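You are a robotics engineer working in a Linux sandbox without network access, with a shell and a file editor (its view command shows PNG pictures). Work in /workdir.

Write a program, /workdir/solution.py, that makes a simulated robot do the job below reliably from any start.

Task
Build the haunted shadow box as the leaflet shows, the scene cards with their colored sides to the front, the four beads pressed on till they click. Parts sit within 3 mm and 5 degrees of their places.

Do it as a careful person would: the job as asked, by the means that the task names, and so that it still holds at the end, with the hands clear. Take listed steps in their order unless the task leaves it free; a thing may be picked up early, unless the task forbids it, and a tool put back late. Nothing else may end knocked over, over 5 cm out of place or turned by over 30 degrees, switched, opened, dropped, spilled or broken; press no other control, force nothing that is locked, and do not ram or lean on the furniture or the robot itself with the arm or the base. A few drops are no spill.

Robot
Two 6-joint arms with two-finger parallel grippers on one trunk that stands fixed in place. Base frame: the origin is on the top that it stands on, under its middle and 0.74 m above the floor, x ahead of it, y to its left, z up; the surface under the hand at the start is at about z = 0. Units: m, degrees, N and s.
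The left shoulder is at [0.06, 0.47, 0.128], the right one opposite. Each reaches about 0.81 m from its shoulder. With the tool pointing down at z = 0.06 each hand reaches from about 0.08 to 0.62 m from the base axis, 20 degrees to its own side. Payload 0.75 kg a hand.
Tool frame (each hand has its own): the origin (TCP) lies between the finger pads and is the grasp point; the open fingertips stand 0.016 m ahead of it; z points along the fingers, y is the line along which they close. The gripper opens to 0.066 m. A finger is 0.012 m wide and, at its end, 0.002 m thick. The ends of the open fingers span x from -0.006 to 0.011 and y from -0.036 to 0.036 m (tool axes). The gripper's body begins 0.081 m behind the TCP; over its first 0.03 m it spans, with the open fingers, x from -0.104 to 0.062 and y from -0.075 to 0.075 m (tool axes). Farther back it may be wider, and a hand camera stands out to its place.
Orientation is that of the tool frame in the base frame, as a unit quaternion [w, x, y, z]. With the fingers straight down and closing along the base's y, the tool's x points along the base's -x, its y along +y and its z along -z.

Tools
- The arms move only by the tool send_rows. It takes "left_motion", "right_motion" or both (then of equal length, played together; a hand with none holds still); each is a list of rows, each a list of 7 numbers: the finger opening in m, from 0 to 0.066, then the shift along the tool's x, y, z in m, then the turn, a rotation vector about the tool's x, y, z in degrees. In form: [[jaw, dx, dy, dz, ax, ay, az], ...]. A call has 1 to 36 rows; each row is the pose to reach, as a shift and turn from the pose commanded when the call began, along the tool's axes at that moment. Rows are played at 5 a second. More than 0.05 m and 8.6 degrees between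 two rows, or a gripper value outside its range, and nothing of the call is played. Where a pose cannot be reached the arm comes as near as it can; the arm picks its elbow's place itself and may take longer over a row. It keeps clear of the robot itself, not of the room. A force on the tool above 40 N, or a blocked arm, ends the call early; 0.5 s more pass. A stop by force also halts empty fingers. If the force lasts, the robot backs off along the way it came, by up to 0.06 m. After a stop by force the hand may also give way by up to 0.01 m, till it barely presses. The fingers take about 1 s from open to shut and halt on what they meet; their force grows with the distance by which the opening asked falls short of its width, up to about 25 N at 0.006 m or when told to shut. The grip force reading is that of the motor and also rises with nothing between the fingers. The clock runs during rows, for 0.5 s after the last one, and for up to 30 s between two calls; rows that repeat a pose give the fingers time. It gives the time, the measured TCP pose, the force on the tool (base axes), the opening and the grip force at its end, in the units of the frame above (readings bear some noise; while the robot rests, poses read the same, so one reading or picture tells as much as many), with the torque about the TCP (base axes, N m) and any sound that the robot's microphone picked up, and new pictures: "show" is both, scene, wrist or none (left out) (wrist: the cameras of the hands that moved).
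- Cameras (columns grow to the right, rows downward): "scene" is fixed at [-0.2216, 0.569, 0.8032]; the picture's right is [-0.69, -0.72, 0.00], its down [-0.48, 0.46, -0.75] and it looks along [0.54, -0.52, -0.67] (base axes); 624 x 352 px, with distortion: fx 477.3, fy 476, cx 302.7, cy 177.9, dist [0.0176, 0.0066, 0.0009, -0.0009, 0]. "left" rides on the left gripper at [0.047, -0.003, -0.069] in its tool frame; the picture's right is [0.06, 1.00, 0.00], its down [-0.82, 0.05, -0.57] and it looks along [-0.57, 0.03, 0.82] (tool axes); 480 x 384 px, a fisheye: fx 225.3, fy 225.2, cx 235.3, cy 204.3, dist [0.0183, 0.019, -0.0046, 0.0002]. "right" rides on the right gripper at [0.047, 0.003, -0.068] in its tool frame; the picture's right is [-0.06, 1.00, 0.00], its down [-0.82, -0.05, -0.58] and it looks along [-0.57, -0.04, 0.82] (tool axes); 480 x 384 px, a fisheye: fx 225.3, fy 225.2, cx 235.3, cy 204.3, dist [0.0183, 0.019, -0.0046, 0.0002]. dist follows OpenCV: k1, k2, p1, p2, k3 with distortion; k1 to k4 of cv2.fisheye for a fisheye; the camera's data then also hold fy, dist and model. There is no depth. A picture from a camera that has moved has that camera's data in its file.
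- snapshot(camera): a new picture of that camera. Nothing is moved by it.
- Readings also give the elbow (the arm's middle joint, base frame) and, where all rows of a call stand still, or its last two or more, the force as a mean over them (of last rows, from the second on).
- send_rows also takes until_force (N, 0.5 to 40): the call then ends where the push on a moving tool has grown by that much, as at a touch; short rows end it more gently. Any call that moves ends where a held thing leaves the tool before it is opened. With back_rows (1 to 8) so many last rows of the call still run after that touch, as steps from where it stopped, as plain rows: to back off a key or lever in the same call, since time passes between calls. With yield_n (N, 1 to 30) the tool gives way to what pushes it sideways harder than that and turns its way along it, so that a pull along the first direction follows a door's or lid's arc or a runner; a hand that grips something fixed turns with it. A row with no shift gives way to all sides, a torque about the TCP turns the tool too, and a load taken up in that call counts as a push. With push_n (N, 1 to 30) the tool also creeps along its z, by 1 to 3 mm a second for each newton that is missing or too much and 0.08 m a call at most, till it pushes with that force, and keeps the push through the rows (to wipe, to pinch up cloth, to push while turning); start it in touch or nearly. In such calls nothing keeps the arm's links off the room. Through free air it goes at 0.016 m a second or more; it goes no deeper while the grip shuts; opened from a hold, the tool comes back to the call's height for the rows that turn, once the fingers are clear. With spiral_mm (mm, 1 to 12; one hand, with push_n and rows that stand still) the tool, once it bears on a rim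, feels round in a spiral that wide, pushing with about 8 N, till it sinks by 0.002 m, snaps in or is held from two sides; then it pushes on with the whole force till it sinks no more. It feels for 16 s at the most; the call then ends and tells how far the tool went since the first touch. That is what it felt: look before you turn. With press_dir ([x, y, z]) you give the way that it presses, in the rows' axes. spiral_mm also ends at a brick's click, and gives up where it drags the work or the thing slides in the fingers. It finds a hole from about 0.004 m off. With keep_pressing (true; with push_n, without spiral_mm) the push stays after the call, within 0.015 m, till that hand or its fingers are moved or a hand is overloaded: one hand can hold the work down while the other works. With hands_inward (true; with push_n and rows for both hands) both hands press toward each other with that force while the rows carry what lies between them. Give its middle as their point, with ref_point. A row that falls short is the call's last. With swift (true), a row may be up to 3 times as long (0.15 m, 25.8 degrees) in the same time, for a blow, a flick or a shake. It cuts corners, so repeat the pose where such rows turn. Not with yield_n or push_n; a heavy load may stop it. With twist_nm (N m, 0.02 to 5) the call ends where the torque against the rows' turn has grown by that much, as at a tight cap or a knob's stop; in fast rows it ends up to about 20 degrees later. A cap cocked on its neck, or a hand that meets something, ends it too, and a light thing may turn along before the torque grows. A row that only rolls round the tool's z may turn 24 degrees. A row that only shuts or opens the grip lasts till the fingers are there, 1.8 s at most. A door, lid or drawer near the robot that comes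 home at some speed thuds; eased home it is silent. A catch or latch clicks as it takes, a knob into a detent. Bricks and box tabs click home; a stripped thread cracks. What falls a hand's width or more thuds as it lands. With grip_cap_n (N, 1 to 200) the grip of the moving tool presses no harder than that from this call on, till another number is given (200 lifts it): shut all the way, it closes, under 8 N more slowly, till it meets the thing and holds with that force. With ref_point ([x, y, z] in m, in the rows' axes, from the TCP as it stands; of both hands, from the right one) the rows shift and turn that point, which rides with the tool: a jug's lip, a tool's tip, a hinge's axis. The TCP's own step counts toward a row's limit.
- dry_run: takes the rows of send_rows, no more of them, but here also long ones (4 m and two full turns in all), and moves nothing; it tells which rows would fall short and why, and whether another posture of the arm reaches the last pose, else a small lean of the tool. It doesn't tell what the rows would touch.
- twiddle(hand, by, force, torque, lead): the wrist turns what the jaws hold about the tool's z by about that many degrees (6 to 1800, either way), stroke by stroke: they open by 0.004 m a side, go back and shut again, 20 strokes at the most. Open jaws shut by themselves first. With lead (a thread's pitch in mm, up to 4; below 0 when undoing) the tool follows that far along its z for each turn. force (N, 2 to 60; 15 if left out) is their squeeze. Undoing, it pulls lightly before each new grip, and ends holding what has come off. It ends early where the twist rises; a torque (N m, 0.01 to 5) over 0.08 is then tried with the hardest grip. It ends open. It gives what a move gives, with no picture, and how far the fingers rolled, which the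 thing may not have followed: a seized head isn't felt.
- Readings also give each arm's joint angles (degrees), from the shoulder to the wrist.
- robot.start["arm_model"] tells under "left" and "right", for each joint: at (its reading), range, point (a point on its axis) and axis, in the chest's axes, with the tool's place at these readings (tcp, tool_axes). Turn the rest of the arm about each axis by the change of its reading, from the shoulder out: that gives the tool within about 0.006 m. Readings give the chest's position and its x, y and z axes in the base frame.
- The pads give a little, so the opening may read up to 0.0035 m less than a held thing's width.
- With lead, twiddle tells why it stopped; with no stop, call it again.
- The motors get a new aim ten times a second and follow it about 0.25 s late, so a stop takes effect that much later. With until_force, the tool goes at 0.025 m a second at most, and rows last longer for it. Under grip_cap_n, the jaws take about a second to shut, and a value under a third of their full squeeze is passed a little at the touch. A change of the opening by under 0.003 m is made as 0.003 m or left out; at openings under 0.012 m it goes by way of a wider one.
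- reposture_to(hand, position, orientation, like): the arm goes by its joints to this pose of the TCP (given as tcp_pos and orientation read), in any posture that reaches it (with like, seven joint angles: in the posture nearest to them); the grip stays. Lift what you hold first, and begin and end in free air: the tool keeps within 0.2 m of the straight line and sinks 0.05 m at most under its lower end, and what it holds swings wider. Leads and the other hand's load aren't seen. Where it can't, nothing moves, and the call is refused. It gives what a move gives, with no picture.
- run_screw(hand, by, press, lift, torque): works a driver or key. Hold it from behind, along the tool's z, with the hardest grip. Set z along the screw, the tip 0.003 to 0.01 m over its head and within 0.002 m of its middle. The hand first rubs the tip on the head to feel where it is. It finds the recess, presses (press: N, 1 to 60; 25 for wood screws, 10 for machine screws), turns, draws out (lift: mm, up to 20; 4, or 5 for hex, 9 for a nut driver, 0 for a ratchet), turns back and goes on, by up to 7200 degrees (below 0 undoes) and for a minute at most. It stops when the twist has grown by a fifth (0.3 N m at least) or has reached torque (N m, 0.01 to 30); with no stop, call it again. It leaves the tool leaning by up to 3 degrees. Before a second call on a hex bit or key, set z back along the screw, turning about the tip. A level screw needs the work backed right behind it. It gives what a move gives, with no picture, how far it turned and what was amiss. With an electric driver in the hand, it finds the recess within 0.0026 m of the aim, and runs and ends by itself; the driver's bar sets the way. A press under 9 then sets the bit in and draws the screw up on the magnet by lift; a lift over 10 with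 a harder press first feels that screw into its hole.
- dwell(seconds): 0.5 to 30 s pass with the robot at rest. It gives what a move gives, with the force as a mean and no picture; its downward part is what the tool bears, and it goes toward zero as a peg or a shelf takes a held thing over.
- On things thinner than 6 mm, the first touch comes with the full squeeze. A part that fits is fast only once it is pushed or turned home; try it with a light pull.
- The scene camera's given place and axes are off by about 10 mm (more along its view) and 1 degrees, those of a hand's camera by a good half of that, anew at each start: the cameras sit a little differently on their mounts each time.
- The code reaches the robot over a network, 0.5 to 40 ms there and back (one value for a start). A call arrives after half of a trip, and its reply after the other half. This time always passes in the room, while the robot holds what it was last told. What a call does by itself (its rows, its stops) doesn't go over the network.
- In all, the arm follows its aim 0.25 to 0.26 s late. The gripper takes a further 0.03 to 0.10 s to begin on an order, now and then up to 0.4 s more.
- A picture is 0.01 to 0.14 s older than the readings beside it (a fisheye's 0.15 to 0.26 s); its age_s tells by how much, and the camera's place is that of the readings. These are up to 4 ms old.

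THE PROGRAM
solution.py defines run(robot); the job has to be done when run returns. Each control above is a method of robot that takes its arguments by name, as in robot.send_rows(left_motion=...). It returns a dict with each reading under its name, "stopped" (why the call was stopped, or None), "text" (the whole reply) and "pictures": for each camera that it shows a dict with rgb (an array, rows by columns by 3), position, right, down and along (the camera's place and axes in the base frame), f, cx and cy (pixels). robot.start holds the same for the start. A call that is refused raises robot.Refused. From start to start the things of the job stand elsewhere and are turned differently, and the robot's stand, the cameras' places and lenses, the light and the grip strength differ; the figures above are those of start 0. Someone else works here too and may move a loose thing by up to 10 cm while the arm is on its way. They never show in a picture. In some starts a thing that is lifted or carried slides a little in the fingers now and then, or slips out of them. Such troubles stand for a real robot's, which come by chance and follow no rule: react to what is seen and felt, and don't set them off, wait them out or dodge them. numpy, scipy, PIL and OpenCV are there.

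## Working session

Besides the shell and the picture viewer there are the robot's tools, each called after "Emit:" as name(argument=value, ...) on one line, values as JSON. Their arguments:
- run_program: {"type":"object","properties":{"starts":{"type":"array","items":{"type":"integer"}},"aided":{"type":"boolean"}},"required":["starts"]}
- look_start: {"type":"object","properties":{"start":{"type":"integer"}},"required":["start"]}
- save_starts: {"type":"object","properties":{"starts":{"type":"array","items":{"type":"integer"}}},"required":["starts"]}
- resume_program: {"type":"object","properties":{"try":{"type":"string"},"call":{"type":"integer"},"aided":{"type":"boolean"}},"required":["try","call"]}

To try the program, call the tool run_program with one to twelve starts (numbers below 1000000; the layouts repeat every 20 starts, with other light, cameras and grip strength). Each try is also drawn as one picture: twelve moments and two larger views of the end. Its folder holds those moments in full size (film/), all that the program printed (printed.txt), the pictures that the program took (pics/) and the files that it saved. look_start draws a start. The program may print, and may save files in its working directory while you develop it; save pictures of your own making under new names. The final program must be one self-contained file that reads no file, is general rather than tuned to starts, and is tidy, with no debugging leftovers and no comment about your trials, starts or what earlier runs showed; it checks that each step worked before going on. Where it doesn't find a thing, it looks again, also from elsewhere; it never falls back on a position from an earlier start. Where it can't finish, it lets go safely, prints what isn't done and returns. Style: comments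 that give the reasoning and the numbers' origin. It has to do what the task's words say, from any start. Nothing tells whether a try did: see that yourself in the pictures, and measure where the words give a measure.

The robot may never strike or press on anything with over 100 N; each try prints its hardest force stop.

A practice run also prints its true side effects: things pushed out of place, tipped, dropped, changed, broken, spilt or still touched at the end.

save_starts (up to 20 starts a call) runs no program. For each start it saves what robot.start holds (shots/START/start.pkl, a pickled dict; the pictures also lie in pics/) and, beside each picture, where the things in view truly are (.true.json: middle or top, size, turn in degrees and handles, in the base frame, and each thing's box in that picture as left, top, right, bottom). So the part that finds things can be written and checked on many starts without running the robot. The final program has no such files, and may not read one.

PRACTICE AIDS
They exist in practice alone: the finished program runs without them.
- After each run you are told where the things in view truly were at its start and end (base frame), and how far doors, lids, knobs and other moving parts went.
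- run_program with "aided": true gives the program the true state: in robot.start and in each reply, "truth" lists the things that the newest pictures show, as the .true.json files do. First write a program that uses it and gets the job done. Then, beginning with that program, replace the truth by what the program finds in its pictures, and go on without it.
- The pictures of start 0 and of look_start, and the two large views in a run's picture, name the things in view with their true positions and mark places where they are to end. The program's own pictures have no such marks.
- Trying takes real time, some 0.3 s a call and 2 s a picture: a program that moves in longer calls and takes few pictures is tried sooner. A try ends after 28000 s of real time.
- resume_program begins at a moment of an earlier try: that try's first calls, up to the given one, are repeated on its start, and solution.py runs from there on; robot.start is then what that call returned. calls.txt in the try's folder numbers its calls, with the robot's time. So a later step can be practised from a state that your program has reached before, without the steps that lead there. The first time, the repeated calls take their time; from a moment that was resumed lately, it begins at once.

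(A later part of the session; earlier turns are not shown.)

```bash
cd /workdir; for d in runs/030_start41 runs/030_start43 runs/030_start44; do echo "== $d"; grep -v "^  \[\|^      \|^grip\|^hover\|^probe\|^seen\|^end\|^press\|^checkpoint\|^rocked\|^slid\|^dbg \[\|^dbg drag\|^STEP pick [a-z ]*\[[0-9]*\] pic [0-9]*  $" $d/dbg.txt | sed 's/np.float64//g' | cut -c1-140 | grep -v -i "heard.*snap" | grep -v "send_rows:" | awk '/=====/{p=1} p' | tail -n +18 | head -60; done
```

```text
== runs/030_start41
dbg twins [((0.57), (3.0), array([0.85, 0.  , 0.53])), ((0.56), (-1.0), array([-0.85, -0.  ,  0.53]))]
STEP pick blue card [393] pic 164 [] [279. 175.  50.]
STEP drag blue card [393] pic 164  
STEP find blue card [398] pic 164  
dbg twins [((0.51), (3.0), array([0.85, 0.  , 0.53])), ((0.56), (-1.0), array([-0.85, -0.  ,  0.53]))]
STEP pick blue card [410] pic 170 [] [279. 175.  50.]
STEP drag blue card [410] pic 170  
STEP find blue card [415] pic 170  
blue card: the blue card cannot be found
STEP find blue card [588] pic 251  
dbg twins [((0.49), (3.0), array([ 0.85, -0.  ,  0.53])), ((0.57), (-1.0), array([-0.85,  0.  ,  0.53]))]
STEP pick blue card [650] pic 281 [] [279. 175.  49.]
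STEP drag blue card [650] pic 281  
STEP find blue card [655] pic 281  
blue card: the blue card cannot be found
STEP find blue card [829] pic 362  
dbg twins [((0.52), (3.0), array([0.86, 0.01, 0.52])), ((0.15), (-1.0), array([-0.84,  0.  ,  0.54]))]
STEP pick blue card [863] pic 379 [] [280. 175.  50.]
STEP drag blue card [863] pic 379  
STEP find blue card [868] pic 379  
dbg twins [((0.52), (3.0), array([0.85, 0.  , 0.52])), ((0.58), (-1.0), array([-0.85, -0.  ,  0.52]))]
STEP pick blue card [880] pic 385 [] [280. 176.  49.]
STEP drag blue card [880] pic 385  
STEP find blue card [886] pic 385  
blue card: the blue card cannot be found
STEP find blue card [1053] pic 466  
dbg twins [((0.54), (3.0), array([ 0.86, -0.  ,  0.51])), ((0.17), (-1.0), array([-0.85,  0.  ,  0.52]))]
STEP pick blue card [1073] pic 475 [] [280. 176.  49.]
STEP drag blue card [1073] pic 475  
STEP find blue card [1078] pic 475  
dbg twins [((0.5), (3.0), array([0.83, 0.09, 0.55])), ((0.18), (-1.0), array([-0.84, -0.06,  0.53]))]
STEP pick blue card [1106] pic 489 [] [287. 176.  57.]
STEP drag blue card [1106] pic 489  
FAILED blue card: given up
===== purple card
purple card: the rack has moved
purple card: the rack has moved
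purple card: the rack has moved
purple card: the rack has moved
FAILED purple card: given up
===== black card
black card: the rack has moved
black card: the rack has moved
black card: the rack has moved
black card: the rack has moved
FAILED black card: given up
===== green card
DROP green card row 9 of 16
green card: the left arm dropped it (practice)
STEP find green card [1173] pic 514  
dbg twins [((0.71), (3.0), array([-0.08,  0.03,  1.  ])), ((0.51), (-1.0), array([ 0.08, -0.03,  1.  ]))]
STEP pick green card [1186] pic 520 [] [283.  48.  78.]
===== white card
DROP white card row 16 of 18
white card: the left arm dropped it (practice)
STEP find white card [1226] pic 531  
dbg twins [((0.65), (-1.0), array([ 1.  ,  0.02, -0.02])), ((0.64), (0.9), array([-1.  , -0.02, -0.02]))]
STEP pick white card [1257] pic 544 [] [276. 159.  23.]
white card: the rack has moved
STEP pick white card [1259] pic 545 [] [274. 169.  21.]
== runs/030_start43
===== purple card
DROP purple card row 12 of 18
purple card: the left arm dropped it (practice)
STEP find purple card [359] pic 137  
purple card: the purple card cannot be found
STEP find purple card [486] pic 194  
dbg twins [((0.77), (0.9), array([-0.4 ,  0.92,  0.  ])), ((0.02), (-0.9), array([ 0.4 , -0.92,  0.  ]))]
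STEP pick purple card [498] pic 199 [] [314. -47.  95.]
STEP hand_over left [505] pic 200  
===== black card
DROP black card row 16 of 26
black card: the left arm dropped it (practice)
STEP find black card [551] pic 214  
dbg twins [((0.64), (0.8), array([-0.5 ,  0.87, -0.  ])), ((0.65), (-1.0), array([ 0.5 , -0.87,  0.  ]))]
STEP pick black card [564] pic 220 [] [184. 121.  69.]
STEP hand_over left [570] pic 221  
===== green card
DROP green card row 6 of 18
green card: the left arm dropped it (practice)
STEP find green card [615] pic 235  
dbg twins [((0.82), (1.1), array([-1.  , -0.03,  0.  ])), ((0.02), (-1.0), array([1.  , 0.03, 0.  ]))]
STEP pick green card [629] pic 241 [] [297. 144.  22.]
green card: the rack has moved
STEP pick green card [633] pic 243 [] [297. 144.  22.]
green card: the rack has moved
STEP pick green card [637] pic 245 [] [297. 144.  22.]
STEP hand_over left [644] pic 246  
===== white card
DROP white card row 17 of 19
white card: the left arm dropped it (practice)
STEP find white card [690] pic 260  
dbg twins [((0.74), (0.5), array([ 0.98,  0.07, -0.19])), ((0.73), (-0.9), array([-0.98, -0.07, -0.19]))]
STEP pick white card [737] pic 281 [] [142. -32.  18.]
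STEP hand_over right [745] pic 282  
white card: the base has moved
The shadow box is built.
calls 788 pics 296 time 2790.7 cpu 1328.997535871
== runs/030_start44
blue card: the blue card cannot be found
STEP find blue card [798] pic 349  
blue card: the blue card cannot be found
STEP find blue card [972] pic 430  
blue card: the blue card cannot be found
FAILED blue card: given up
===== purple card
DROP purple card row 10 of 18
purple card: the left arm dropped it (practice)
STEP find purple card [1157] pic 512  
dbg twins [((0.66), (0.6), array([ 0.98, -0.05, -0.19])), ((0.17), (-1.0), array([-0.98,  0.06, -0.19]))]
STEP pick purple card [1170] pic 518 [] [236.  -4.  16.]
STEP hand_over right [1180] pic 519  
purple card: the base has moved
STEP examine left [1208] pic 529  
purple card: the base cannot be found
STEP examine left [1230] pic 538  
STEP hand_over left [1234] pic 540  
purple card: the base has moved
STEP examine right [1262] pic 547  
purple card: the purple card does not go in
purple card: the base has moved
STEP examine right [1318] pic 557  
purple card: the base cannot be found
STEP examine right [1340] pic 565  
purple card: the purple card does not go in
purple card: the purple card does not go in
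STEP examine right [1438] pic 580  
purple card: the base has moved
STEP examine right [1452] pic 584  
purple card: the base has moved
STEP examine right [1466] pic 588  
FAILED purple card: given up
STEP set_down right [1473] pic 590  
===== black card
DROP black card row 7 of 27
black card: the left arm dropped it (practice)
STEP find black card [1487] pic 591  
dbg twins [((0.88), (-0.9), array([ 0.99, -0.08, -0.15])), ((0.87), (0.9), array([-0.99,  0.08, -0.15]))]
STEP pick black card [1500] pic 597 [] [525. 244.  16.]
STEP hand_over left [1508] pic 598  
black card: there is no free route for the left arm
STEP hand_over left [1509] pic 598  
black card: there is no free route for the left arm
STEP examine left [1510] pic 598  
black card: there is no free route for the left arm
STEP examine left [1511] pic 598  
black card: there is no free route for the left arm
FAILED black card: given up
STEP set_down left [1512] pic 598  
letting go: there is no free route for the left arm
STEP set_down left [1513] pic 598  
letting go: there is no free route for the left arm
STEP set_down left [1514] pic 598  
letting go: there is no free route for the left arm
STEP set_down left [1515] pic 598  
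letting go: there is no free route for the left arm
letting go: given up
STEP set_down left [1516] pic 598  
letting go: there is no free route for the left arm
```

```bash
cd /workdir/dev; cat f_world.py
```

```text
from scipy.linalg import block_diag
from e_arm import *

PLANAR = [0, 1, 5]
# What the arm's model leaves unexplained from one picture to the next.
POSE_NOISE = np.array([0.25, 0.25, 0.25, 0.08, 0.08, 0.08])
# How far a part may be from where it is thought to be: in its place, and in the fingers (tool axes).
IN_PLACE = np.array([1.0, 1.0, 0.2, 0.5, 1.0, 0.7])
IN_HAND = np.array([1.2, 0.25, 1.2, 1.2, 2.0, 0.7])


def planar(p):
    return pose(p[:3, 3] * [1, 1, 0], turn(np.degrees(np.arctan2(p[1, 0] - p[0, 1], p[0, 0] + p[1, 1])) * Z))


class Grip:
    """A way to hold a part: the pads meet at a point, along an axis that is turned about z from y; the
    fingers lean about that axis, and may reach deep past the point; and all may be rolled about x. A grip by
    the edges lets the part swivel between the pads. For a part that lies flat, the fingertips sink on from
    there until they touch what it lies on. tool is the tool's pose in the part's frame."""

    def __init__(self, point, heading, lean, width, cost=0.0, slack=14, deep=0, roll=0, by_edges=False, sink=0):
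        rotation = turn(roll * X) @ turn(heading * Z) @ turn(-lean * Y) @ DOWN
        self.tool = pose(point - rotation @ (PAD - deep * Z), rotation)
        self.width, self.jaw, self.sink = width - 2 * TOE_IN * max(deep, 0), min(width + slack, OPEN), sink
        self.cost = cost + (0 if sink else ((lean + 90) % 180 - 90) / 40) ** 2
        self.swivel = np.array([0, 0.3, 0, 3, 1, 1]) * by_edges


def grips_at(points, headings, leans, width, cost=lambda point: 0.0, **more):
    return [Grip(np.array(point, float), heading, lean, width, cost(point), **more)
            for point in points for heading in headings for lean in leans]


def flat_grips(point, width, thickness, roll=0):
    """Grips from either face across a narrow place of a flat part. The fingertips, which are 10 wide, are
    brought to 3 over what it lies on and then sink."""
    found = []
    for slant in range(-45, 46, 15):
        sin, cos = np.sin(np.radians(abs(slant))), np.cos(np.radians(slant))
        deep = (thickness / 2 - 3 - 5 * sin) / cos - (FINGER[0, 2] - PAD[2])
        found += grips_at([point], (0, 180), (90 + slant, -90 - slant), width, lambda p: (slant / 15) ** 2,
                       slack=10, deep=deep, roll=roll, by_edges=True, sink=3 / cos)
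    return found


def spread_in_world(node, spread):
    """A covariance in a node's own axes, from spreads along and about the world's axes."""
    axes = np.kron(np.eye(2), node.world()[:3, :3])
    return axes.T @ variances(spread) @ axes


class Part(Node):
    """seat is the part's place in the base's frame. It goes in from depth above that, its tip first, with
    play to each side, and is let go when it is drop short of it. The way there leads through a gate.
    turns are those about z that leave it alike, rests the ways that it can lie (the handiest first), and the
    crown is where a fingertip can push it down. It is seated with one of its grips; the spare ones serve to
    take it up or hand it on."""

    turns, tip, gates, drop, play, crown, spare_grips = (0,), np.zeros(3), (22 * Z,), 0, 0.7, None, []

    def __init__(self, name, shape, board, place, seat, seat_turn=0):
        super().__init__(name, pose(place), board, shape)
        self.board, self.place, self.seat = board, pose(place), pose(seat, turn(seat_turn * Z))
        self.doubt, self.lost, self.clicked, self.setbacks = variances(IN_PLACE), False, False, 0
        self.corners = shape.hulls.corners.reshape(-1, 3)
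        self.middle, self.size = (self.corners.min(0) + self.corners.max(0)) / 2, np.ptp(self.corners, axis=0).max()

    def tilts(self):
        """Turns that bring each side of the part to the top, about 25 degrees apart."""
        return [tilt * (turn(way * Z) @ Y) for tilt in np.linspace(0, 180, 8) for way in np.linspace(
            0, 360, 1 + int(14 * np.sin(np.radians(tilt))) * (len(self.turns) == 1), endpoint=False)]

    def orientations(self):
        return [turn(yaw * Z) @ turn(tilt) for tilt in [*self.rests, *self.tilts()]
                for yaw in range(0, 360, 360 if len(self.turns) > 1 and abs(turn(tilt)[2, 2]) > 0.99 else 18)]


class Candle(Part):
    depth, drop, play, turns, gates, rests = TENON, 5, 1, range(0, 360, 10), (12 * Z,), (0 * Y, 90 * Y)
    grips = grips_at([(0, 0, 20)], range(0, 360, 20), (-30, -24, -18, -12, -6, 0, 6, 12, 18, 24, 30), 36, slack=10)
    spare_grips = grips_at([(0, 0, 15)], range(0, 360, 20), (-60, -50, -40, 40, 50, 60), 36)


class Wall(Part):
    # It comes in sideways between its posts, which leave 5 mm at each end.
    depth, tip, gates, crown = TENON, -TENON * Z, (-30 * Y + 6 * Z, 30 * Y + 6 * Z), np.array([0, 3, WALL_HEIGHT])
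    rests = (0 * X, 90 * Y, -90 * Y, 180 * X, 90 * X, -90 * X)
    grips = grips_at([(x, 0, 88) for x in (-30, -10, 10, 30)], (0, 180), range(-60, 61, 15), 14, lambda p: (p[0] / 40) ** 2)
    spare_grips = (grips_at([(-30, 0, 40)], (0,), (60, 90, 120), 14) + grips_at([(30, 0, 40)], (0,), (-60, -90, -120), 14)
                   + grips_at([(30, 0, 40)], (180,), (60, 90, 120), 14) + grips_at([(-30, 0, 40)], (180,), (-60, -90, -120), 14)
                   + grips_at([(0, 0, 10)], (0, 180), (150, 180, 210), 14)
                   + grips_at([(0, 0, -8)], (-90, 90), (-135, -120, -105, 105, 120, 135), 60, deep=-1.5))


class Card(Part):
    # The fingers stay above the card behind; the grooves guide the last few millimetres.
    depth, drop, play, crown, rests = WALL_HEIGHT, 11, 2, CARD_HEIGHT * Z, (0 * Y, 90 * Y, -90 * Y)
    grips = grips_at([(0, y, 97) for y in range(-45, 46, 15)], (-90, 90), range(-50, 51, 10), 3,
                     lambda p: (p[1] / 45) ** 2, slack=11)

    def __init__(self, colour, *more):
        super().__init__(colour + " card", card_shape(colour), *more)
        rims = [((0, 69, z), -90) for z in (25, 55, 85)] + [((0, -69, z), 90) for z in (25, 55, 85)]
        rims += [((0, y, 8), 180) for y in (-50, 0, 50)]
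        self.spare_grips = [Grip(np.array(point), 90 * side, (lean + slant) * side, 3, 2, slack=9)
                            for point, lean in rims for side in (-1, 1) for slant in range(-50, 51, 25)]
        # A card that lies flat must not be squeezed across its breadth. It is taken by a bar of its frame, or by the
        # strip beside the moon, which are too short to buckle; the purple card's tree fills its left side.
        bars = [((0, -44, 96.5), 23.5, 90), ((0, -68, 70.4), 20, 0)] if colour == "blue" else (
            [((0, y, 100), 16, 90) for y in (8, -45, 45)] + [((0, y, 72), 12, 0) for y in (-72, 72)])
        for point, width, roll in bars:
            if colour != "purple" or point[1] < 20:
                self.spare_grips += flat_grips(point, width, 3, roll)


class Roof(Part):
    depth, play, crown, rests = PIN_TOP - POST_TOP, 1.5, np.array([0, -21, 26]), (0 * X,)
    grips = grips_at([(0, y, 15) for y in (-10, 0)], (-90, 90), range(-45, 46, 9), 20, lambda p: (p[1] / 15) ** 2)


class Bead(Part):
    # Until it is pressed on, it rests 1.2 mm high.
    depth, drop, play, turns, crown = PIN_TOP - POST_TOP - 4, 2, 1, range(0, 360, 20), 18 * Z
    rests = (0 * Y, 90 * Y, 180 * Y)
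    grips = grips_at([(0, 0, 10)], turns, (-50, -40, -28, -15, 0, 15, 28, 40, 50), 15.6)
    spare_grips = grips_at([(0, 0, 10)], turns, (-140, -130, -80, -65, -50, 50, 65, 80, 130, 140), 15.6, lambda p: 2, deep=-2.5)


class Figure(Part):
    depth, tip, rests = TENON, -TENON * Z, (90 * Y, 0 * X, 90 * X, 180 * X)

    def __init__(self, name, *more):
        super().__init__(name, figure_shape(name), *more)
        outline = np.array(FIGURES[name][1])
        wide, height = outline[np.argmax(outline[:, 0] * (outline[:, 1] > 12))]
        self.grips = grips_at([(0, 0, 14)], (-90, 90), range(-45, 46, 15), 4)
        if name == "cat":
            wide, height = 9.6, 30
        # Under the roof's edge there is no room for a finger behind a figure: those are held by their edges.
        # The deeper the fingers reach past the widest place, the farther it can slide without falling out.
        for deep, cost in {"ghost": ((8, 1), (4, 3), (2, 5), (0, 8)), "pumpkin": ((4, 2), (0, 4))}.get(name, [(0, 2)]):
            self.grips += grips_at([(0, 0, height)], (0, 180), [*range(-56, 57, 8), -20, 20], 2 * wide, lambda p: cost,
                                   slack=10, deep=deep, by_edges=True)
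        self.spare_grips = (grips_at([(0, 0, -7), (0, 0, 14)], (-90, 90), range(0, 360, 20), 4, lambda p: 1)
                            + flat_grips((0, 0, -8), 24, 4))
        if name in ("cat", "pumpkin"):
            self.spare_grips += flat_grips((0, 0, height), 2 * wide, 4)


class World:
    """Where everything is. One Kalman filter holds the flaws of both arms and the places of the three
    boards, since each picture ties one to the other; the parts hang on the boards or the hands."""

    def __init__(self, robot):
        self.left, self.right = self.arms = Arm(robot, "left"), Arm(robot, "right")
        self.left.other, self.right.other = self.right, self.left
        self.room = Hulls.join([room_hulls(), leaflet_hulls(470)])
        # The middle of the work area, its left and its right: where the search for each board begins.
        self.base = Node("base", pose((335, -40, 0)), None, base_shape())
        self.rack = Node("rack", pose((350, 230, 0)), None, board_shape(125, 125))
        self.tray = Node("tray", pose((340, -315, 0)), None, board_shape(125, 130))
        self.boards = [self.base, self.rack, self.tray]
        self.doubt = variances(np.r_[FLAW_SPREAD, FLAW_SPREAD, [35, 30, 9] * 3])
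        # Each part's pocket in the rack or the tray, and its seat in the base as the leaflet shows it.
        rack, tray, top = self.rack, self.tray, BOARD
        self.candles = [Candle("candle", candle_shape(), tray, (x, -102, top), (79, y, DECK - TENON))
                        for x, y in ((25, 32), (93, -32))]
        self.walls = [Wall("wall", wall_shape(), rack, (x, 100, top), (0, y, DECK), angle)
                      for x, y, angle in ((-62, -80, 180), (62, 80, 0))]
        self.cards = [Card(colour, rack, (x, -35, 5), (40 - 20 * k, 0, DECK))
                      for k, (colour, x) in enumerate(zip(CARD_COLOURS, (-46, 0, 92, -92, 46)))]
        self.roof = Roof("roof", roof_shape(), tray, (51, 34, top), (0, 0, POST_TOP))
        self.beads = [Bead("bead", bead_shape(), tray, (-98, 90 - 60 * k, top), (x, y, POST_TOP + 4))
                      for k, (x, y) in enumerate(POSTS)]
        self.figures = [Figure(name, tray, (-46.5, y, top), seat) for name, y, seat in (
            ("pumpkin", 99, (-85, 0, DECK)), ("ghost", -27, (-85, 52, DECK)), ("cat", 36, (-85, -52, DECK)),
            ("bat", -95, (0, 0, POST_TOP + 26)))]
        self.parts = self.candles + self.walls + self.cards + [self.roof] + self.beads + self.figures

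    def on(self, board):
        return [board] + [part for part in self.parts if part.parent is board and not part.lost]

    @property
    def things(self):
        return self.boards + [part for part in self.parts if not part.lost]

    @property
    def scene(self):
        return self.things + [node for arm in self.arms for node in (arm.tool, *arm.fingers)]

    def slots(self, thing):
        """Where an arm's flaws or a board's place lie in the filter."""
        n = len(FLAW_MEAN)
        if thing in self.arms:
            return np.arange(n) + n * self.arms.index(thing)
        return np.arange(3) + 2 * n + 3 * self.boards.index(thing)

    def unsettle(self, board, shift, angle):
        i = self.slots(board)
        self.doubt[i, i] += np.array([shift, shift, angle]) ** 2

    def views(self, *arms):
        views = [arm.mask_fingers(arm.view()) for arm in arms]
        for view, arm in zip(views, arms):
            view.arm = arm
        return views

    def prepare(self, views, targets, loose=None, doubt=np.zeros((0, 0))):
        """A fit of the hands, the boards and perhaps a loose node, which may be off with the covariance doubt."""
        effects = np.zeros((6 * 5, len(self.doubt)))
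        for k, arm in enumerate(self.arms):
            effects[6 * k:6 * k + 6, self.slots(arm)] = arm.flaw_effects()
            arm.nudge, arm.tool.local = np.eye(4), arm.true_pose(arm.q)
        for k, board in enumerate(self.boards):
            effects[12 + 6 * k + np.array(PLANAR), self.slots(board)] = 1
        shared = effects @ self.doubt @ effects.T + variances(np.r_[POSE_NOISE, POSE_NOISE, np.zeros(18)])
        free = [arm.tool for arm in self.arms] + self.boards + ([loose] if loose else [])
        fit = Fit(views, targets, free, block_diag(shared, doubt), self.scene)
        fit.effects, fit.shared = effects, shared
        return fit

    def commit(self, fit):
        """Pass what the fit has found on to the filter."""
        gain = self.doubt @ fit.effects.T @ np.linalg.inv(fit.shared)
        change = gain @ fit.drift()[:30]
        self.doubt -= gain @ (fit.shared - fit.covariance[:30, :30]) @ gain.T
        # A large step is true only to first order.
        of_arms = np.arange(len(change)) < 2 * len(FLAW_MEAN)
        self.doubt = (self.doubt + self.doubt.T) / 2 + np.diag((0.04 * change) ** 2 * of_arms)
        for arm in self.arms:
            arm.flaws = arm.flaws + change[self.slots(arm)]
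            arm.nudge = inverse(arm.true_pose(arm.q)) @ arm.tool.local
        for board in self.boards:
            board.local = planar(board.local)

    def seek_board(self, views, board, targets):
        """Fit a board, with what stands on it, to the views, searching as widely as the filter is unsure."""
        fit, view = self.prepare(views, targets), views[0]
        tool = view.arm.tool
        # The board's seeming error, in its own axes, is its own less the hand's.
        relative = inverse(board.local) @ tool.local
        seeming, i, k = np.zeros((6, 30)), 6 * fit.free.index(tool), 6 * fit.free.index(board)
        seeming[:, k:k + 6] = np.eye(6)
        seeming[:, i:i + 6] = -np.array([twist_of(relative @ twist(step) @ inverse(relative)) / 0.01
                                         for step in 0.01 * np.eye(6)]).T
        doubt = seeming @ fit.shared @ seeming.T
        size = np.sqrt(np.trace(doubt[:3, :3]))
        if size < 1.5:
            return fit.run()
        own_share, results = (fit.shared @ seeming.T @ np.linalg.inv(doubt))[k:k + 6], []
        for found in candidates([view], targets, board, doubt, self.scene, count=8000 if size > 20 else 1500, keep=5):
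            board.local = planar(board.local @ twist(own_share @ twist_of(inverse(board.local) @ found)))
            tool.local = board.local @ inverse(found) @ tool.local
            results.append((fit.run().merit(), fit.state()))
            fit.restore(fit.prior)
        fit.restore(max(results, key=lambda r: r[0])[1])
        return fit.run((2, 1.5))

    def find_board(self, views, board, targets):
        """The fit, if the views show the board where it was, or nudged, or moved by up to 10 cm; else None.
        A true fit has about 0.85 of its edge points borne out, a false one under half; and the wider the
        search, the more points it takes to trust it."""
        saved = self.doubt.copy()
        for shift, angle, needed in ((0, 0, 0), (4, 2, 50), (50, 12, 100)):
            self.unsettle(board, shift, angle)
            fit = self.seek_board(views, board, targets)
            # One of the things on it may have been taken away.
            share, count = max(fit.support(board, *(t for t in targets if t is not gone)) for gone in targets)
            if share > 0.62 and count > max(needed, 25) or count <= 25 and not needed:
                return fit
            fit.restore(fit.prior)
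        self.doubt = saved

    def refind(self, views, part, node, doubt, wider):
        """Search round where a part is thought to be, and move the node that it hangs on (or itself) if the
        views bear out another pose clearly better. True then."""
        before = node.local

        def refine(local, covariance):
            node.local = local
            fit = Fit(views, [part], [node], covariance, self.scene).run()
            return fit.merit(), fit.support()[0], node.local

        best = stay = refine(before, doubt)
        for covariance in wider:
            node.local = before
            found = candidates(views, [part], node, covariance, self.scene, count=2500, keep=4)
            best = max([best] + [refine(local, covariance / 16 + doubt) for local in found], key=lambda r: r[0])
            if best[1] > 0.6:
                break
        moved = best[0] > 1.35 * stay[0] + 3 and best[1] > 0.55
        node.local = best[2] if moved else before
        return moved

    def look(self, views, board=None, part=None, wider=()):
        """Bring the filter up to date with what the views show of a board (without one: of all, where they are
        thought to be) and of a part. Returns the fit, or None if the board isn't where the views could show it."""
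        targets = [node for b in ([board] if board else self.boards) for node in self.on(b) if node is not part]
        fit = self.find_board(views, board, targets) if board else self.prepare(views, targets).run()
        if fit and part:
            node = part.parent if any(arm.held is part for arm in self.arms) else part
            moved, state = self.refind(views, part, node, part.doubt, wider), fit.state()
            fit.restore(fit.prior)
            fit = self.prepare(views, targets + [part], node, part.doubt + (wider[0] / 16 if moved else 0))
            fit.restore(state)
            fit.run()
        if fit:
            self.commit(fit)
        return fit

    def under(self, points, part):
        """The height of the table, the board or the roof that lies under each point."""
        heights = np.zeros(points.shape[:-1])
        for node in self.boards + [self.roof]:
            if node is not part and node in self.things and node.chain()[-1] in self.boards:
                world, half = node.world(), node.shape.hulls.corners[0].max(0)
                over = (np.abs((points - world[:3, 3]) @ world[:3, :2]) < half[:2]).all(-1) & (points[..., 2] > world[2, 3] - 30)
                heights[over] = world[2, 3] + half[2]
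        return heights

    def spots(self, views, part, last):
        """Where, between the robot and the leaflet, the views show something that may be a lost part; the most
        likely first. A view counts for the places that it can see, and the less the farther off they are."""
        places = np.mgrid[90:self.room.corners[-1, 0, 0]:8, -600:600:8, 0:151:150].reshape(3, -1).T
        places = places[np.hypot(places[:, 0] - 60, np.abs(places[:, 1]) - 470) > 110]
        places[:, 2] = self.under(places, part) + 8
        scores, weights, found = np.zeros(len(places)), 0.5, []
        for view in views:
            eye, pixels = view.camera.world()[:3, 3], view.pixels(places)[None]
            nearness = np.exp(-(((places - eye) / 450) ** 2).sum(1) ** 2)
            weight = lookup(view.open, pixels)[0] * ~hidden(places, eye, self.things) * nearness
            scores, weights = scores + weight * lookup(view.knots(view.focal[0] * part.size / 300), pixels)[0], weights + weight
        scores *= np.exp(-np.linalg.norm(places - last, axis=1) / 500) / weights
        while scores.max() > 0.2:
            found.append(places[scores.argmax()])
            scores[np.linalg.norm(places - found[-1], axis=1) < 0.6 * part.size] = 0
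        return found

    def placings(self, views, part, spot):
        """For each orientation, the pose near a spot at which the views best show a part that has come down
        on what lies there; the best first. A view counts by how large the part looks in it, or else any
        streak would pass for a plate seen edge on."""
        step, found = max(part.size / 14, 2.5), []
        places = spot + step * np.mgrid[-7:8, -7:8, :1].reshape(3, -1).T
        sights = [view.camera.world()[:3, 3] - spot for view in views]
        for rotation in part.orientations():
            points = (part.shape.at[::4] - part.middle) @ rotation.T
            heights = (self.under(places[:, None] + points * [1, 1, 0], part) - points[:, 2]).max(1)
            middles = places * [1, 1, 0] + np.outer(heights, Z)
            middle, scores = np.median(middles, 0), 0
            part.local = pose(middle - rotation @ part.middle, rotation)
            trials = np.c_[(middles - middle) @ rotation, 0 * middles]
            for view, sight in zip(views, sights):
                size = np.linalg.eigvalsh(np.cov(np.cross(points, unit(sight)).T))[1:].prod() ** 0.25
                blur = max(round(0.8 * view.focal[0] * step / norm(sight)), 2)
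                scores += size * (Match([view], [part], part, [part]).score(trials, blur) - 0.4)
            found.append((scores.max(), pose(middles[scores.argmax()] - rotation @ part.middle, rotation)))
        return [local for _, local in sorted(found, key=lambda f: -f[0])]

    def bear_out(self, views, part, local):
        """Fit a part from near a pose. Gives how well the views then bear it out (0 to 1), and the pose."""
        part.local, scene = local, self.things + [part]
        doubt = spread_in_world(part, (3, 3, 3, 9, 9, 8))  # half a step of the search
        part.local = candidates(views, [part], part, doubt, scene, count=500, keep=1)[0]
        fit = Fit(views, [part], [part], doubt, scene).run()
        share, count = fit.support()
        colour = min(colour_match(views, part, scene) / 0.4, 1)
        return np.sqrt(share * fit.weakest_support()) * count / (count + 10) * colour, part.local

    def identify(self, views, part, spot, before):
        """Try a lost part at a spot in every orientation, and in its seat and its place in the kit. If near views
        bear it out, it is put there. True then. Clutter can pass for a part with a merit of up to about 0.4."""
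        slots = [self.base.local @ part.seat, part.board.local @ part.place]
        results = [self.bear_out(views, part, local) for local in slots + self.placings(views, part, spot)[:120]]
        # A pose that is sunk in something deeper than a fit errs is suspect, though a corner may have caught in a slot.
        solid = Hulls.join([Hulls(self.room.corners[0])] + [node.shape.cores.moved(node.world()) for node in self.things])
        results[2:] = [(merit * (0.7 if part.shape.cores.moved(local).gap(solid) < -3 else 1), local)
                       for merit, local in results[2:]]
        merit, local = max(results, key=lambda result: result[0])
        print("dbg", spot.round(), round(merit, 2), np.argsort([-r[0] for r in results])[:4], apply(local, part.middle).round(), local[2, :3])
        if merit < 0.48:
            return False
        if len(part.turns) > 1:
            # A round part is taken as turned so that one of its grips closes level.
            local = local @ pose(rotation=turn(np.degrees(np.arctan2(local[2, 1], local[2, 0])) * Z))
        else:
            # Back to front, a part looks much the same. Unless the views say otherwise, it has turned the lesser
            # way from its pose before: a quarter turn less is worth 15 per cent.
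            twins = [(merit, local), self.bear_out(views, part, local @ pose(rotation=turn(180 * Z)))]
            print("dbg twins", [(round(m, 2), round(np.trace(before[:3, :3].T @ p[:3, :3]), 1), p[2, :3]) for m, p in twins])
            local = max(twins, key=lambda twin: twin[0] * (1 + 0.07 * np.trace(before[:3, :3].T @ twin[1][:3, :3])))[1]
        part.local, part.doubt, part.lost = local, variances([1] * 6), False
        middle = apply(local, part.middle)
        if self.under(middle[None], part)[0]:
            part.hang(min(self.boards, key=lambda board: norm(board.local[:3, 3] - middle)))
        return True
```

```bash
cd /workdir; for f in runs/*/dbg.txt; do if ! grep -q "^DROP" $f; then grep -n -B3 "stopped in row.*held thing left" $f | grep -v "^--" | grep "at \[\|^[0-9]*:[a-z]" | cut -c1-175 | sed "s|^|$(basename $(dirname $f)) |" | tail -4; fi; done | head -60; grep -l "held thing left" runs/*/printed.txt
```

```text
018_start10 693-  [509] t=815.1 right rows 18 at [186.1 -67.1 205.1] err [ 0.31 -0.36  0.33] rot 0.32 F [-0.2 -4.5 -0.7] jaw 37.5 
018_start10 697:ghost: the right arm stopped in row 5 (right hand): the held thing left the tool; the commanded pose is now the measured one
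025_start15 66-  [33] t=48.0 left rows 6 at [294.6 342.  136.4] err [-0.68  0.45 -0.54] rot 0.17 F [ 0.1  0.1 -3.4] jaw 13.1 contact
025_start15 69:wall: the left arm stopped in row 7 (left hand): the held thing left the tool; the commanded pose is now the measured one
026_start56 350-  [218] t=314.3 left rows 5 at [412.3 235.2 113.2] err [0.24 0.53 1.54] rot 0.42 F [0.2 0.3 1.6] jaw 14.0 
026_start56 352-  [220] t=317.4 left rows 6 at [412.3 235.4 135.2] err [-0.44  0.69  0.44] rot 0.5 F [ 0.1  0.7 -1.5] jaw 2.0 contact
026_start56 354:black card: the left arm stopped in row 5 (left hand): the held thing left the tool; the commanded pose is now the measured one
026_start57 527-  [358] t=579.2 right rows 1 at [ 359.5 -338.    45.9] err [ 0.06 -0.23 -0.11] rot 0.14 F [ 1.5 -0.3 -1.4] jaw 34.1 
026_start57 529-  [360] t=582.3 right rows 5 at [ 357.6 -337.6   59.5] err [-2.02 -0.2  -1.73] rot 0.2 F [ 0.6  0.1 -3.1] jaw 19.4 contact
026_start57 531:roof: the right arm stopped in row 7 (right hand): the held thing left the tool; the commanded pose is now the measured one
026_start63 857-  [608] t=976.9 right rows 1 at [ 259.6 -391.2   48.9] err [-0.78  0.26 -0.23] rot 0.57 F [-0.2 -0.3 -1.2] jaw 65.7 
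026_start63 859-  [610] t=980.4 right rows 6 at [ 259.6 -391.5   70.2] err [-0.03 -0.34 -0.85] rot 0.26 F [ 0.6 -0.8 -3.2] jaw 56.6 contact
026_start63 861:bat: the right arm stopped in row 6 (right hand): the held thing left the tool; the commanded pose is now the measured one
runs/020_start35/printed.txt
```

```bash
cd /workdir/dev; cat d_vision.py
```

```text
from scipy.linalg import eigh
from b_shape import *


class Node:
    """A frame that hangs on a parent frame (or on the world), with the shape that it carries."""

    def __init__(self, name, local, parent=None, shape=None):
        self.name, self.local, self.parent, self.shape = name, local, parent, shape

    def world(self):
        return self.local if self.parent is None else self.parent.world() @ self.local

    def chain(self):
        return [self] + (self.parent.chain() if self.parent else [])

    def hang(self, parent):
        """Change the parent and stay in place."""
        here = self.world()
        self.parent, self.local = parent, here if parent is None else inverse(parent.world()) @ here


def variances(spread):
    return np.diag(np.maximum(np.ravel(spread), 0.01) ** 2)


def lookup(image, pixels):
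    flat = pixels.reshape(-1, pixels.shape[-2], 2).astype(np.float32)
    out = cv2.remap(image, flat[..., 0], flat[..., 1], cv2.INTER_LINEAR, borderMode=cv2.BORDER_REPLICATE)
    return out.reshape(pixels.shape[:-1] + image.shape[2:])


def paint_match(rgb, paint):
    """0 to 1: how well white-balanced colours agree with paints. The 0.05 keeps the grain of dark
    places out of the ratios."""
    log = np.log(np.maximum(rgb, 0) + 0.05)
    red, blue, leeway, least, most = np.moveaxis(PAINT_TABLE[paint], -1, 0)
    light = rgb.mean(-1)
    off = ((log[..., 0] - log[..., 1] - red) ** 2 + (log[..., 2] - log[..., 1] - blue) ** 2 / 2) / leeway ** 2
    return np.exp(-0.5 * (off + (np.maximum(least - light, 0) / 0.06) ** 2 + (np.maximum(light - most, 0) / 0.1) ** 2))


class View:
    """A picture of a hand's fisheye camera, and the node of that camera."""

    def __init__(self, picture, camera):
        self.camera, self.raw = camera, picture["rgb"]
        self.focal = np.array([picture["f"], picture["fy"]])
        self.centre = np.array([picture["cx"], picture["cy"]])
        self.dist = np.array(picture["dist"], float)
        rgb = cv2.GaussianBlur(self.raw.astype(np.float32), (0, 0), 0.6)
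        self.rgb = rgb / self.white(rgb)
        rows, columns = np.indices(rgb.shape[:2])
        # The lens lights a circle 1.19 focal lengths in radius.
        self.open = (np.hypot(columns - self.centre[0], rows - self.centre[1]) < 1.14 * self.focal[0]).astype(np.float32)
        self.open[:3], self.open[-3:], self.open[:, :3], self.open[:, -3:] = 0, 0, 0, 0
        self.own = set()
        self.maps = {}

    @staticmethod
    def white(rgb):
        """The colour of the table, the room's walls and the leaflet: the bright pixels with the most blue."""
        pixels = rgb[::4, ::4].reshape(-1, 3) + 1
        pixels = pixels[pixels[:, 2] >= np.percentile(pixels[:, 2], 88)]
        return np.median(pixels, 0)

    def project(self, points):
        """Pixels of points in the camera's frame."""
        r = np.hypot(points[..., 0], points[..., 1]) + 1e-9
        t = np.arctan2(r, points[..., 2])
        k, t2 = self.dist.astype(points.dtype), t * t
        scale = t * (1 + t2 * (k[0] + t2 * (k[1] + t2 * (k[2] + t2 * k[3])))) / r
        return points[..., :2] * scale[..., None] * self.focal.astype(points.dtype) + self.centre.astype(points.dtype)

    def pixels(self, world_points):
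        return self.project(apply(inverse(self.camera.world()), world_points))

    def cover(self, world_points, margin):
        """Blank out what a convex body close to the lens hides. Lines bend in a fisheye picture, so the
        hull is taken in a flat projection and then bent."""
        points = apply(inverse(self.camera.world()), world_points)
        hull = cv2.convexHull((points[:, :2] / np.maximum(points[:, 2:], 1)).astype(np.float32), returnPoints=False)[:, 0]
        rays = unit(points[hull])
        t = np.linspace(0, 1, 12)[None, :, None]
        outline = self.project((rays[:, None] * (1 - t) + np.roll(rays, -1, 0)[:, None] * t).reshape(-1, 3))
        outline = np.round(outline * 16).astype(np.int32)
        cv2.fillPoly(self.open, [outline], 0, shift=4)
        cv2.polylines(self.open, [outline], True, 0, 2 * margin + 1, shift=4)

    def edge_map(self, blur):
        """Edges as a field of doubled angles: a model edge scores where it runs along them, while
        clutter averages out."""
        if "edges" not in self.maps:
            log = np.log(self.rgb + 0.08)
            light = log.mean(2, keepdims=True)
            channels = np.concatenate([light, 1.5 * (log - light)], 2)
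            gx, gy = (cv2.Sobel(channels, cv2.CV_32F, i, 1 - i) / 8 for i in (1, 0))
            xx, xy, yy = (gx * gx).sum(2), (gx * gy).sum(2), (gy * gy).sum(2)
            self.maps["edges"] = np.dstack([xx - yy, 2 * xy]) * (self.open / (xx + yy + 0.04 ** 2))[..., None]
        if blur not in self.maps:
            self.maps[blur] = cv2.GaussianBlur(self.maps["edges"], (0, 0), blur) * np.sqrt(1 + blur ** 2 / 2).astype(np.float32)
        return self.maps[blur]

    def heed_only(self, paints, things):
        """Keep only those edges in the edge map that border on one of the paints and are none of the known things'."""
        free, t = cv2.erode(self.open, np.ones((5, 5))), np.linspace(0, 1, 12)[:, None]
        faces = Hulls.join([node.shape.hulls.moved(node.world()) for node in things]).corners[:, Hulls.FACES, None]
        cv2.polylines(free, np.int32(self.pixels(faces * (1 - t) + np.roll(faces, -1, 2) * t).reshape(-1, 48, 2)), True, 0, 3)
        for pixel in np.vstack([Outline(self, node, things).place()[1] for node in things]):
            cv2.circle(free, np.int32(pixel + 0.5), 2, 0, -1)
        self.edge_map(1)
        painted = np.max([paint_match(self.rgb, paint) for paint in paints], 0)
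        edges = self.maps["edges"] * (free * cv2.dilate(painted, np.ones((3, 3))))[..., None]
        self.maps = {"edges": edges * np.linalg.norm(edges, axis=2, keepdims=True)}

    def knots(self, size):
        """Where edges run all ways within about size pixels, as those of a thing do and those of a gap don't."""
        edges, blur = self.maps["edges"], lambda image, share: cv2.GaussianBlur(image, (0, 0), share * size)
        crossing = blur(np.linalg.norm(edges, axis=2), 0.1) - np.linalg.norm(blur(edges, 0.1), axis=2)
        return np.sqrt(np.abs(size * blur(crossing, 0.2)))

    def paint_map(self, paint, blur):
        if ("paint", paint) not in self.maps:
            self.maps["paint", paint] = (paint_match(self.rgb, paint) * self.open + 0.3 * (1 - self.open)).astype(np.float32)
        if (paint, blur) not in self.maps:
            self.maps[paint, blur] = cv2.GaussianBlur(self.maps["paint", paint], (0, 0), blur)
        return self.maps[paint, blur]


def hidden(points, eye, nodes, own=None):
    """Which world points lie behind the boxes of these nodes. The boxes of the points' own node are
    shrunk so that its surface stays in view, the others are grown to keep off their outlines."""
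    out = np.zeros(len(points), bool)
    for node in nodes:
        if not len(node.shape.boxes):
            continue
        back = inverse(node.world())
        start, ends = apply(back, eye), apply(back, points)
        grow = -0.3 if node is own else 0.6
        low, high = node.shape.boxes[:, 0] - grow, node.shape.boxes[:, 1] + grow
        rate = 1 / (ends - start + 1e-9)
        a, b = (low.min(0) - start) * rate, (high.max(0) - start) * rate
        near = np.flatnonzero(np.minimum(a, b).max(1) < np.minimum(np.maximum(a, b).min(1), 1))
        if len(near):
            a, b = (low - start) * rate[near, None], (high - start) * rate[near, None]
            enter, leave = np.minimum(a, b).max(2), np.maximum(a, b).min(2)
            out[near] |= ((enter < leave) & (enter < 1) & (leave > 0)).any(1)
    return out


def marks_in_view(view, node, scene):
    """The world points and paints of a node's colour marks that face the camera and aren't hidden."""
    world, marks, eye = node.world(), node.shape.marks, view.camera.world()[:3, 3]
    at = apply(world, marks[:, :3])
    seen = (unit(eye - at) * (marks[:, 3:6] @ world[:3, :3].T)).sum(1) > 0.1
    return np.c_[at, marks[:, 6]][seen & ~hidden(at, eye, [n for n in scene if n not in view.own], node)]


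def colour_match(views, node, scene):
    """0 to 1: how well the views show a node's colours; 0.5 if they show none of its marks."""
    matches = [np.array([0.5])]
    for view in views:
        marks = marks_in_view(view, node, scene)
        if len(marks):
            pixels = view.pixels(marks[:, :3])[None]
            match = paint_match(lookup(view.rgb, pixels)[0], marks[:, 3].astype(int))
            matches.append(match[lookup(view.open, pixels)[0] > 0.99])
    return np.concatenate(matches).mean()


class Outline:
    """The edge points of a node that a view should show."""

    def __init__(self, view, node, scene, masked=True):
        self.view, self.node = view, node
        shape, world = node.shape, node.world()
        eye = view.camera.world()[:3, 3]
        self.index, self.rear = np.arange(len(shape.at)), shape.rear if apply(inverse(world), eye)[0] > 0 else []
        at = self.local_points()
        sight = apply(inverse(world), eye) - at
        distance = np.linalg.norm(sight, axis=1)
        sight = sight / distance[:, None]
        face, other = (sight * shape.face).sum(1), (sight * shape.other).sum(1)
        is_round = shape.radius != 0
        # An edge between two faces that are both in view is faint; it counts only where the narrower
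        # face is 4 pixels wide, so that it isn't mixed up with the outline beside it.
        crease = (np.minimum(face, other) > 0) & ~is_round
        wide = np.minimum(face, other) * shape.width * view.focal[0] / distance > 4
        keep = is_round | ((np.maximum(face, other) > 0.03) & (~crease | wide | (shape.width > 90)))
        keep &= np.abs((sight * shape.along).sum(1)) < 0.96
        # The way from the edge into the face that is turned more to the camera.
        first = ((face > other) | (shape.dark > 0))[:, None]
        front, rear = np.where(first, shape.face, shape.other), np.where(first, shape.other, shape.face)
        inward = np.where(is_round[:, None], shape.at - at, front * (front * rear).sum(1)[:, None] - rear)
        self.index, self.inward, self.crease = np.flatnonzero(keep), unit(inward[keep]), crease[keep]
        points, pixels, _ = self.place()
        seen = np.ones(len(points), bool)
        if len(points):
            seen = ~hidden(points, eye, [n for n in scene if n not in view.own], node)
            if masked:
                seen &= lookup(view.open, pixels[None])[0] > 0.99
        self.keep(seen)

    def keep(self, which):
        self.index, self.inward, self.crease = self.index[which], self.inward[which], self.crease[which]

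    def local_points(self):
        shape, i = self.node.shape, self.index
        at, radius = shape.at[i], shape.radius[i, None]
        sight = apply(inverse(self.node.world()), self.view.camera.world()[:3, 3]) - at
        sight[:, 2] = 0
        lean = np.minimum(np.abs(radius) / (np.linalg.norm(sight, axis=1, keepdims=True) + 1e-9), 1)
        sight = unit(sight)
        return at + radius * np.sqrt(1 - lean ** 2) * np.cross(Z, sight) + np.abs(radius) * lean * sight

    def place(self):
        """World points, their pixels, and the edges' outward normals in the picture."""
        local, world = self.local_points(), self.node.world()
        to_camera = inverse(self.view.camera.world()) @ world
        pixels, along, inward = self.view.project(apply(to_camera, np.array(
            [local, local + 0.1 * self.node.shape.along[self.index], local + 0.1 * self.inward])))
        normal = unit((along - pixels)[:, ::-1] * [1, -1])
        normal *= np.where(((inward - pixels) * normal).sum(1) > 0, -1, 1)[:, None]
        return apply(world, local), pixels, normal

    def measure(self, reach):
        """Seek each edge in the picture, up to reach pixels along its normal."""
        shape, view = self.node.shape, self.view
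        _, pixels, normal = self.place()
        n = int(2 * reach)
        steps = np.arange(-n - 5, n + 6) * 0.5
        line = pixels[:, None] + normal[:, None] * steps[:, None]
        side = 1.3 * (normal[:, ::-1] * [1, -1])[:, None]
        colour = (lookup(view.rgb, line) + lookup(view.rgb, line + side) + lookup(view.rgb, line - side)) / 3
        step = colour[:, 6:-2] - colour[:, 2:-6]
        slope = np.linalg.norm(colour[:, 5:-3] - colour[:, 3:-5], axis=2)
        # A change of hue counts for more than one of brightness, which may be a shadow.
        ratio = step / (colour[:, 4:-4] + 0.1)
        light = ratio.mean(2)
        contrast = np.sqrt(light ** 2 + 3 * ((ratio - light[..., None]) ** 2).sum(2))
        merit = contrast / (contrast + 0.15) * (contrast > 0.05)
        painted = np.max([paint_match(colour[:, :-8], paint) for paint in (shape.paint[self.index, None], *self.rear)], 0)
        merit *= 0.1 + 0.9 * painted ** 0.5
        merit *= (shape.dark[self.index, None] == 0) | (light < 0)
        before, peak, after = slope[:, :-2], slope[:, 1:-1], slope[:, 2:]
        steps = steps[5:-5]
        merit = merit[:, 1:-1] * ((peak >= before) & (peak > after))
        best = np.argmax(merit * np.exp(-0.5 * (steps / (0.6 * reach)) ** 2), 1)
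        i = np.arange(len(best))
        before, peak, after = before[i, best], peak[i, best], after[i, best]
        offset = steps[best] + 0.25 * np.clip((after - before) / (2 * peak - before - after + 1e-9), -1, 1)
        self.found, self.normal = pixels + normal * offset[:, None], normal
        self.merit = merit[i, best]

    def residual(self):
        """World points, how far (pixels) the found edges lie from them, and how that changes with them."""
        points = apply(self.node.world(), self.local_points())
        back = inverse(self.view.camera.world())
        moved = self.view.project(apply(back, points + 0.01 * np.vstack([[0, 0, 0], np.eye(3)])[:, None]))
        self.miss = ((self.found - moved[0]) * self.normal).sum(1)
        return points, self.miss, (((moved[1:] - moved[0]) * self.normal).sum(2) / 0.01).T

    def good(self):
        """The points that lie within a pixel of a clear edge."""
        return (np.abs(self.miss) < 0.9) & (self.merit > 0.12)


class Fit:
    """Moves the free nodes until the edges of the targets lie on those in the views.

    covariance tells how far the free nodes may lie from where they are when the fit is made: six rows a
    node, shift and turn in its own axes. scene holds all that can hide something."""

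    def __init__(self, views, targets, free, covariance, scene):
        self.views, self.targets, self.free, self.scene = views, targets, free, scene
        self.stiffness, self.covariance = np.linalg.inv(covariance), covariance
        self.prior, self.outlines = self.state(), []

    def state(self):
        return [node.local.copy() for node in self.free]

    def restore(self, state):
        for node, local in zip(self.free, state):
            node.local = local.copy()

    def drift(self):
        return np.concatenate([twist_of(inverse(p) @ node.local) for node, p in zip(self.free, self.prior)])

    def look(self):
        outlines = [Outline(view, node, self.scene) for view in self.views for node in self.targets]
        self.outlines = [o for o in outlines if len(o.index)]

    def rows(self, outline):
        points, miss, gradient = outline.residual()
        jacobian = np.zeros((len(miss), 6 * len(self.free)))
        for k, node in enumerate(self.free):
            sign = (node in outline.node.chain()) - (node in outline.view.camera.chain())
            if sign:
                world = node.world()
                jacobian[:, 6 * k:6 * k + 3] = sign * gradient @ world[:3, :3]
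                jacobian[:, 6 * k + 3:6 * k + 6] = sign * np.radians(np.cross(points - world[:3, 3], gradient) @ world[:3, :3])
        return jacobian, miss

    def run(self, reaches=(5, 3, 2, 1.5)):
        for k, reach in enumerate(reaches):
            if k in (0, len(reaches) - 2):
                self.look()
            for outline in self.outlines:
                outline.measure(reach)
            for scale in (0.4 * reach, 0.25 * reach):
                matrix, pull = self.stiffness.copy(), -self.stiffness @ self.drift()
                for outline in self.outlines:
                    jacobian, miss = self.rows(outline)
                    # Neighbouring points share their errors, so each counts as good to 0.7 pixels only.
                    weight = outline.merit / (1 + (miss / scale) ** 2) / 0.7 ** 2
                    matrix += jacobian.T @ (jacobian * weight[:, None])
                    pull += jacobian.T @ (miss * weight)
                self.covariance = np.linalg.inv(matrix)
                for node, step in zip(self.free, (self.covariance @ pull).reshape(-1, 6)):
                    node.local = node.local @ twist(step)
        for outline in self.outlines:
            outline.residual()
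        return self

    def support(self, *nodes):
        """The share of the edge points in view that lie on an edge in the pictures, and how many are in view."""
        good = np.concatenate([np.zeros(0)] + [o.good() for o in self.outlines if not nodes or o.node in nodes])
        return good.sum() / max(len(good), 1), len(good)

    def weakest_support(self):
        """That share among the points that hold the free node in the direction in which it is least borne out.
        A part that is fitted to some long straight edge has none along it."""
        jacobian = np.vstack([np.zeros((0, 6))] + [self.rows(outline)[0] for outline in self.outlines])
        good = jacobian[np.concatenate([np.zeros(0, bool)] + [outline.good() for outline in self.outlines])]
        return eigh(good.T @ good + 1e-3 * np.eye(6), jacobian.T @ jacobian + 1e-3 * np.eye(6))[0][0]

    def merit(self):
        share, count = self.support()
        return share ** 2 * count


class Match:
    """Scores how well the targets' edges and colours would agree with the views if the mover, a node that
    they hang on, were shifted and turned. It is coarse, but fast enough for thousands of trials."""

    def __init__(self, views, targets, mover, scene):
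        random, frame, self.sets = np.random.default_rng(0), mover.world(), []
        for view in views:
            eye = view.camera.world()
            edges, marks = [], []
            for node in targets:
                outline = Outline(view, node, scene, masked=False)
                points, _, normal = outline.place()
                plain = ~outline.crease | (node.shape.dark[outline.index] > 0)
                edges.append(np.c_[points, normal[:, 0] ** 2 - normal[:, 1] ** 2, 2 * normal[:, 0] * normal[:, 1]][plain])
                marks.append(marks_in_view(view, node, scene))
            edges, marks = random.permutation(np.vstack(edges))[:140], random.permutation(np.vstack(marks))[:60]
            sign = (mover in targets[0].chain()) - (mover in view.camera.chain())
            if sign and len(edges):
                points = apply(inverse(frame), np.vstack([edges[:, :3], marks[:, :3]])).astype(np.float32)
                angles, paints = edges[:, 3:].astype(np.float32), marks[:, 3].astype(int)
                self.sets.append((view, sign, inverse(eye) @ frame, points, angles, paints))

    def score(self, trials, blur):
        rotations, total = Rotation.from_rotvec(trials[:, 3:], degrees=True).as_matrix(), np.zeros(len(trials))
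        for view, sign, to_camera, points, angles, paints in self.sets:
            r, t = rotations, trials[:, :3]
            if sign < 0:
                r = r.transpose(0, 2, 1)
                t = -np.einsum("nij,nj->ni", r, t)
            r, t = (to_camera[:3, :3] @ r).astype(np.float32), apply(to_camera, t).astype(np.float32)
            pixels = view.project(points @ r.transpose(0, 2, 1) + t[:, None])
            total += (lookup(view.edge_map(blur), pixels[:, :len(angles)]) * angles).sum(2).mean(1)
            for paint in set(paints):
                marks = pixels[:, len(angles):][:, paints == paint]
                total += lookup(view.paint_map(paint, blur), marks).sum(1) * 0.7 / len(paints)
        return total / max(len(self.sets), 1)

    def apart(self, a, b):
        """How many pixels two trials lie apart in the first view."""
        view, sign, to_camera, points = self.sets[0][:4]
        at = [view.project(apply(to_camera @ (twist(x) if sign > 0 else inverse(twist(x))), points[::5])) for x in (a, b)]
        return np.median(np.linalg.norm(at[0] - at[1], axis=1))


def candidates(views, targets, mover, doubt, scene, count=1500, keep=3):
    """Poses of the mover, which may be off with the covariance doubt, at which the targets agree best with
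    the views: a random search that narrows round the best few."""
    random, root, match = np.random.default_rng(0), np.linalg.cholesky(doubt), Match(views, targets, mover, scene)
    if not match.sets:
        return [mover.local.copy()]
    whiten = np.linalg.inv(root).T

    def score(trials, blur):
        return match.score(trials, blur) - 0.01 * ((trials @ whiten) ** 2).sum(1)

    # The search starts as blurred as its trials lie apart in the picture.
    extent = np.sqrt(sum(match.apart(np.zeros(6), step) ** 2 for step in root.T))
    blurs = [b for b in (8.0, 5.0, 3.0) if b < 0.25 * extent] + [2.0, 1.2]
    trials = random.normal(size=(count, 6)) @ root.T
    trials[0] = 0
    seeds = []
    for trial in trials[np.argsort(-score(trials, blurs[0]))[:count // 10]]:
        if len(seeds) < keep and all(match.apart(trial, seed) > 1.5 * blurs[0] for seed in seeds):
            seeds.append(trial)
    results = []
    for mean in seeds:
        covariance = doubt * min(0.6, 2.5 * blurs[0] / extent) ** 2
        for blur in np.repeat(blurs, 2):
            trials = mean + random.normal(size=(130, 6)) @ np.linalg.cholesky(covariance + 1e-9 * np.eye(6)).T
            trials[0] = mean
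            scores = score(trials, blur)
            elite = trials[np.argsort(-scores)[:14]]
            covariance = 0.35 * covariance + 0.75 * (elite - mean).T @ (elite - mean) / len(elite)
            mean = elite[:7].mean(0)
        results.append((-scores.max(), mover.local @ twist(mean)))
    return [local for _, local in sorted(results, key=lambda r: r[0])]
```

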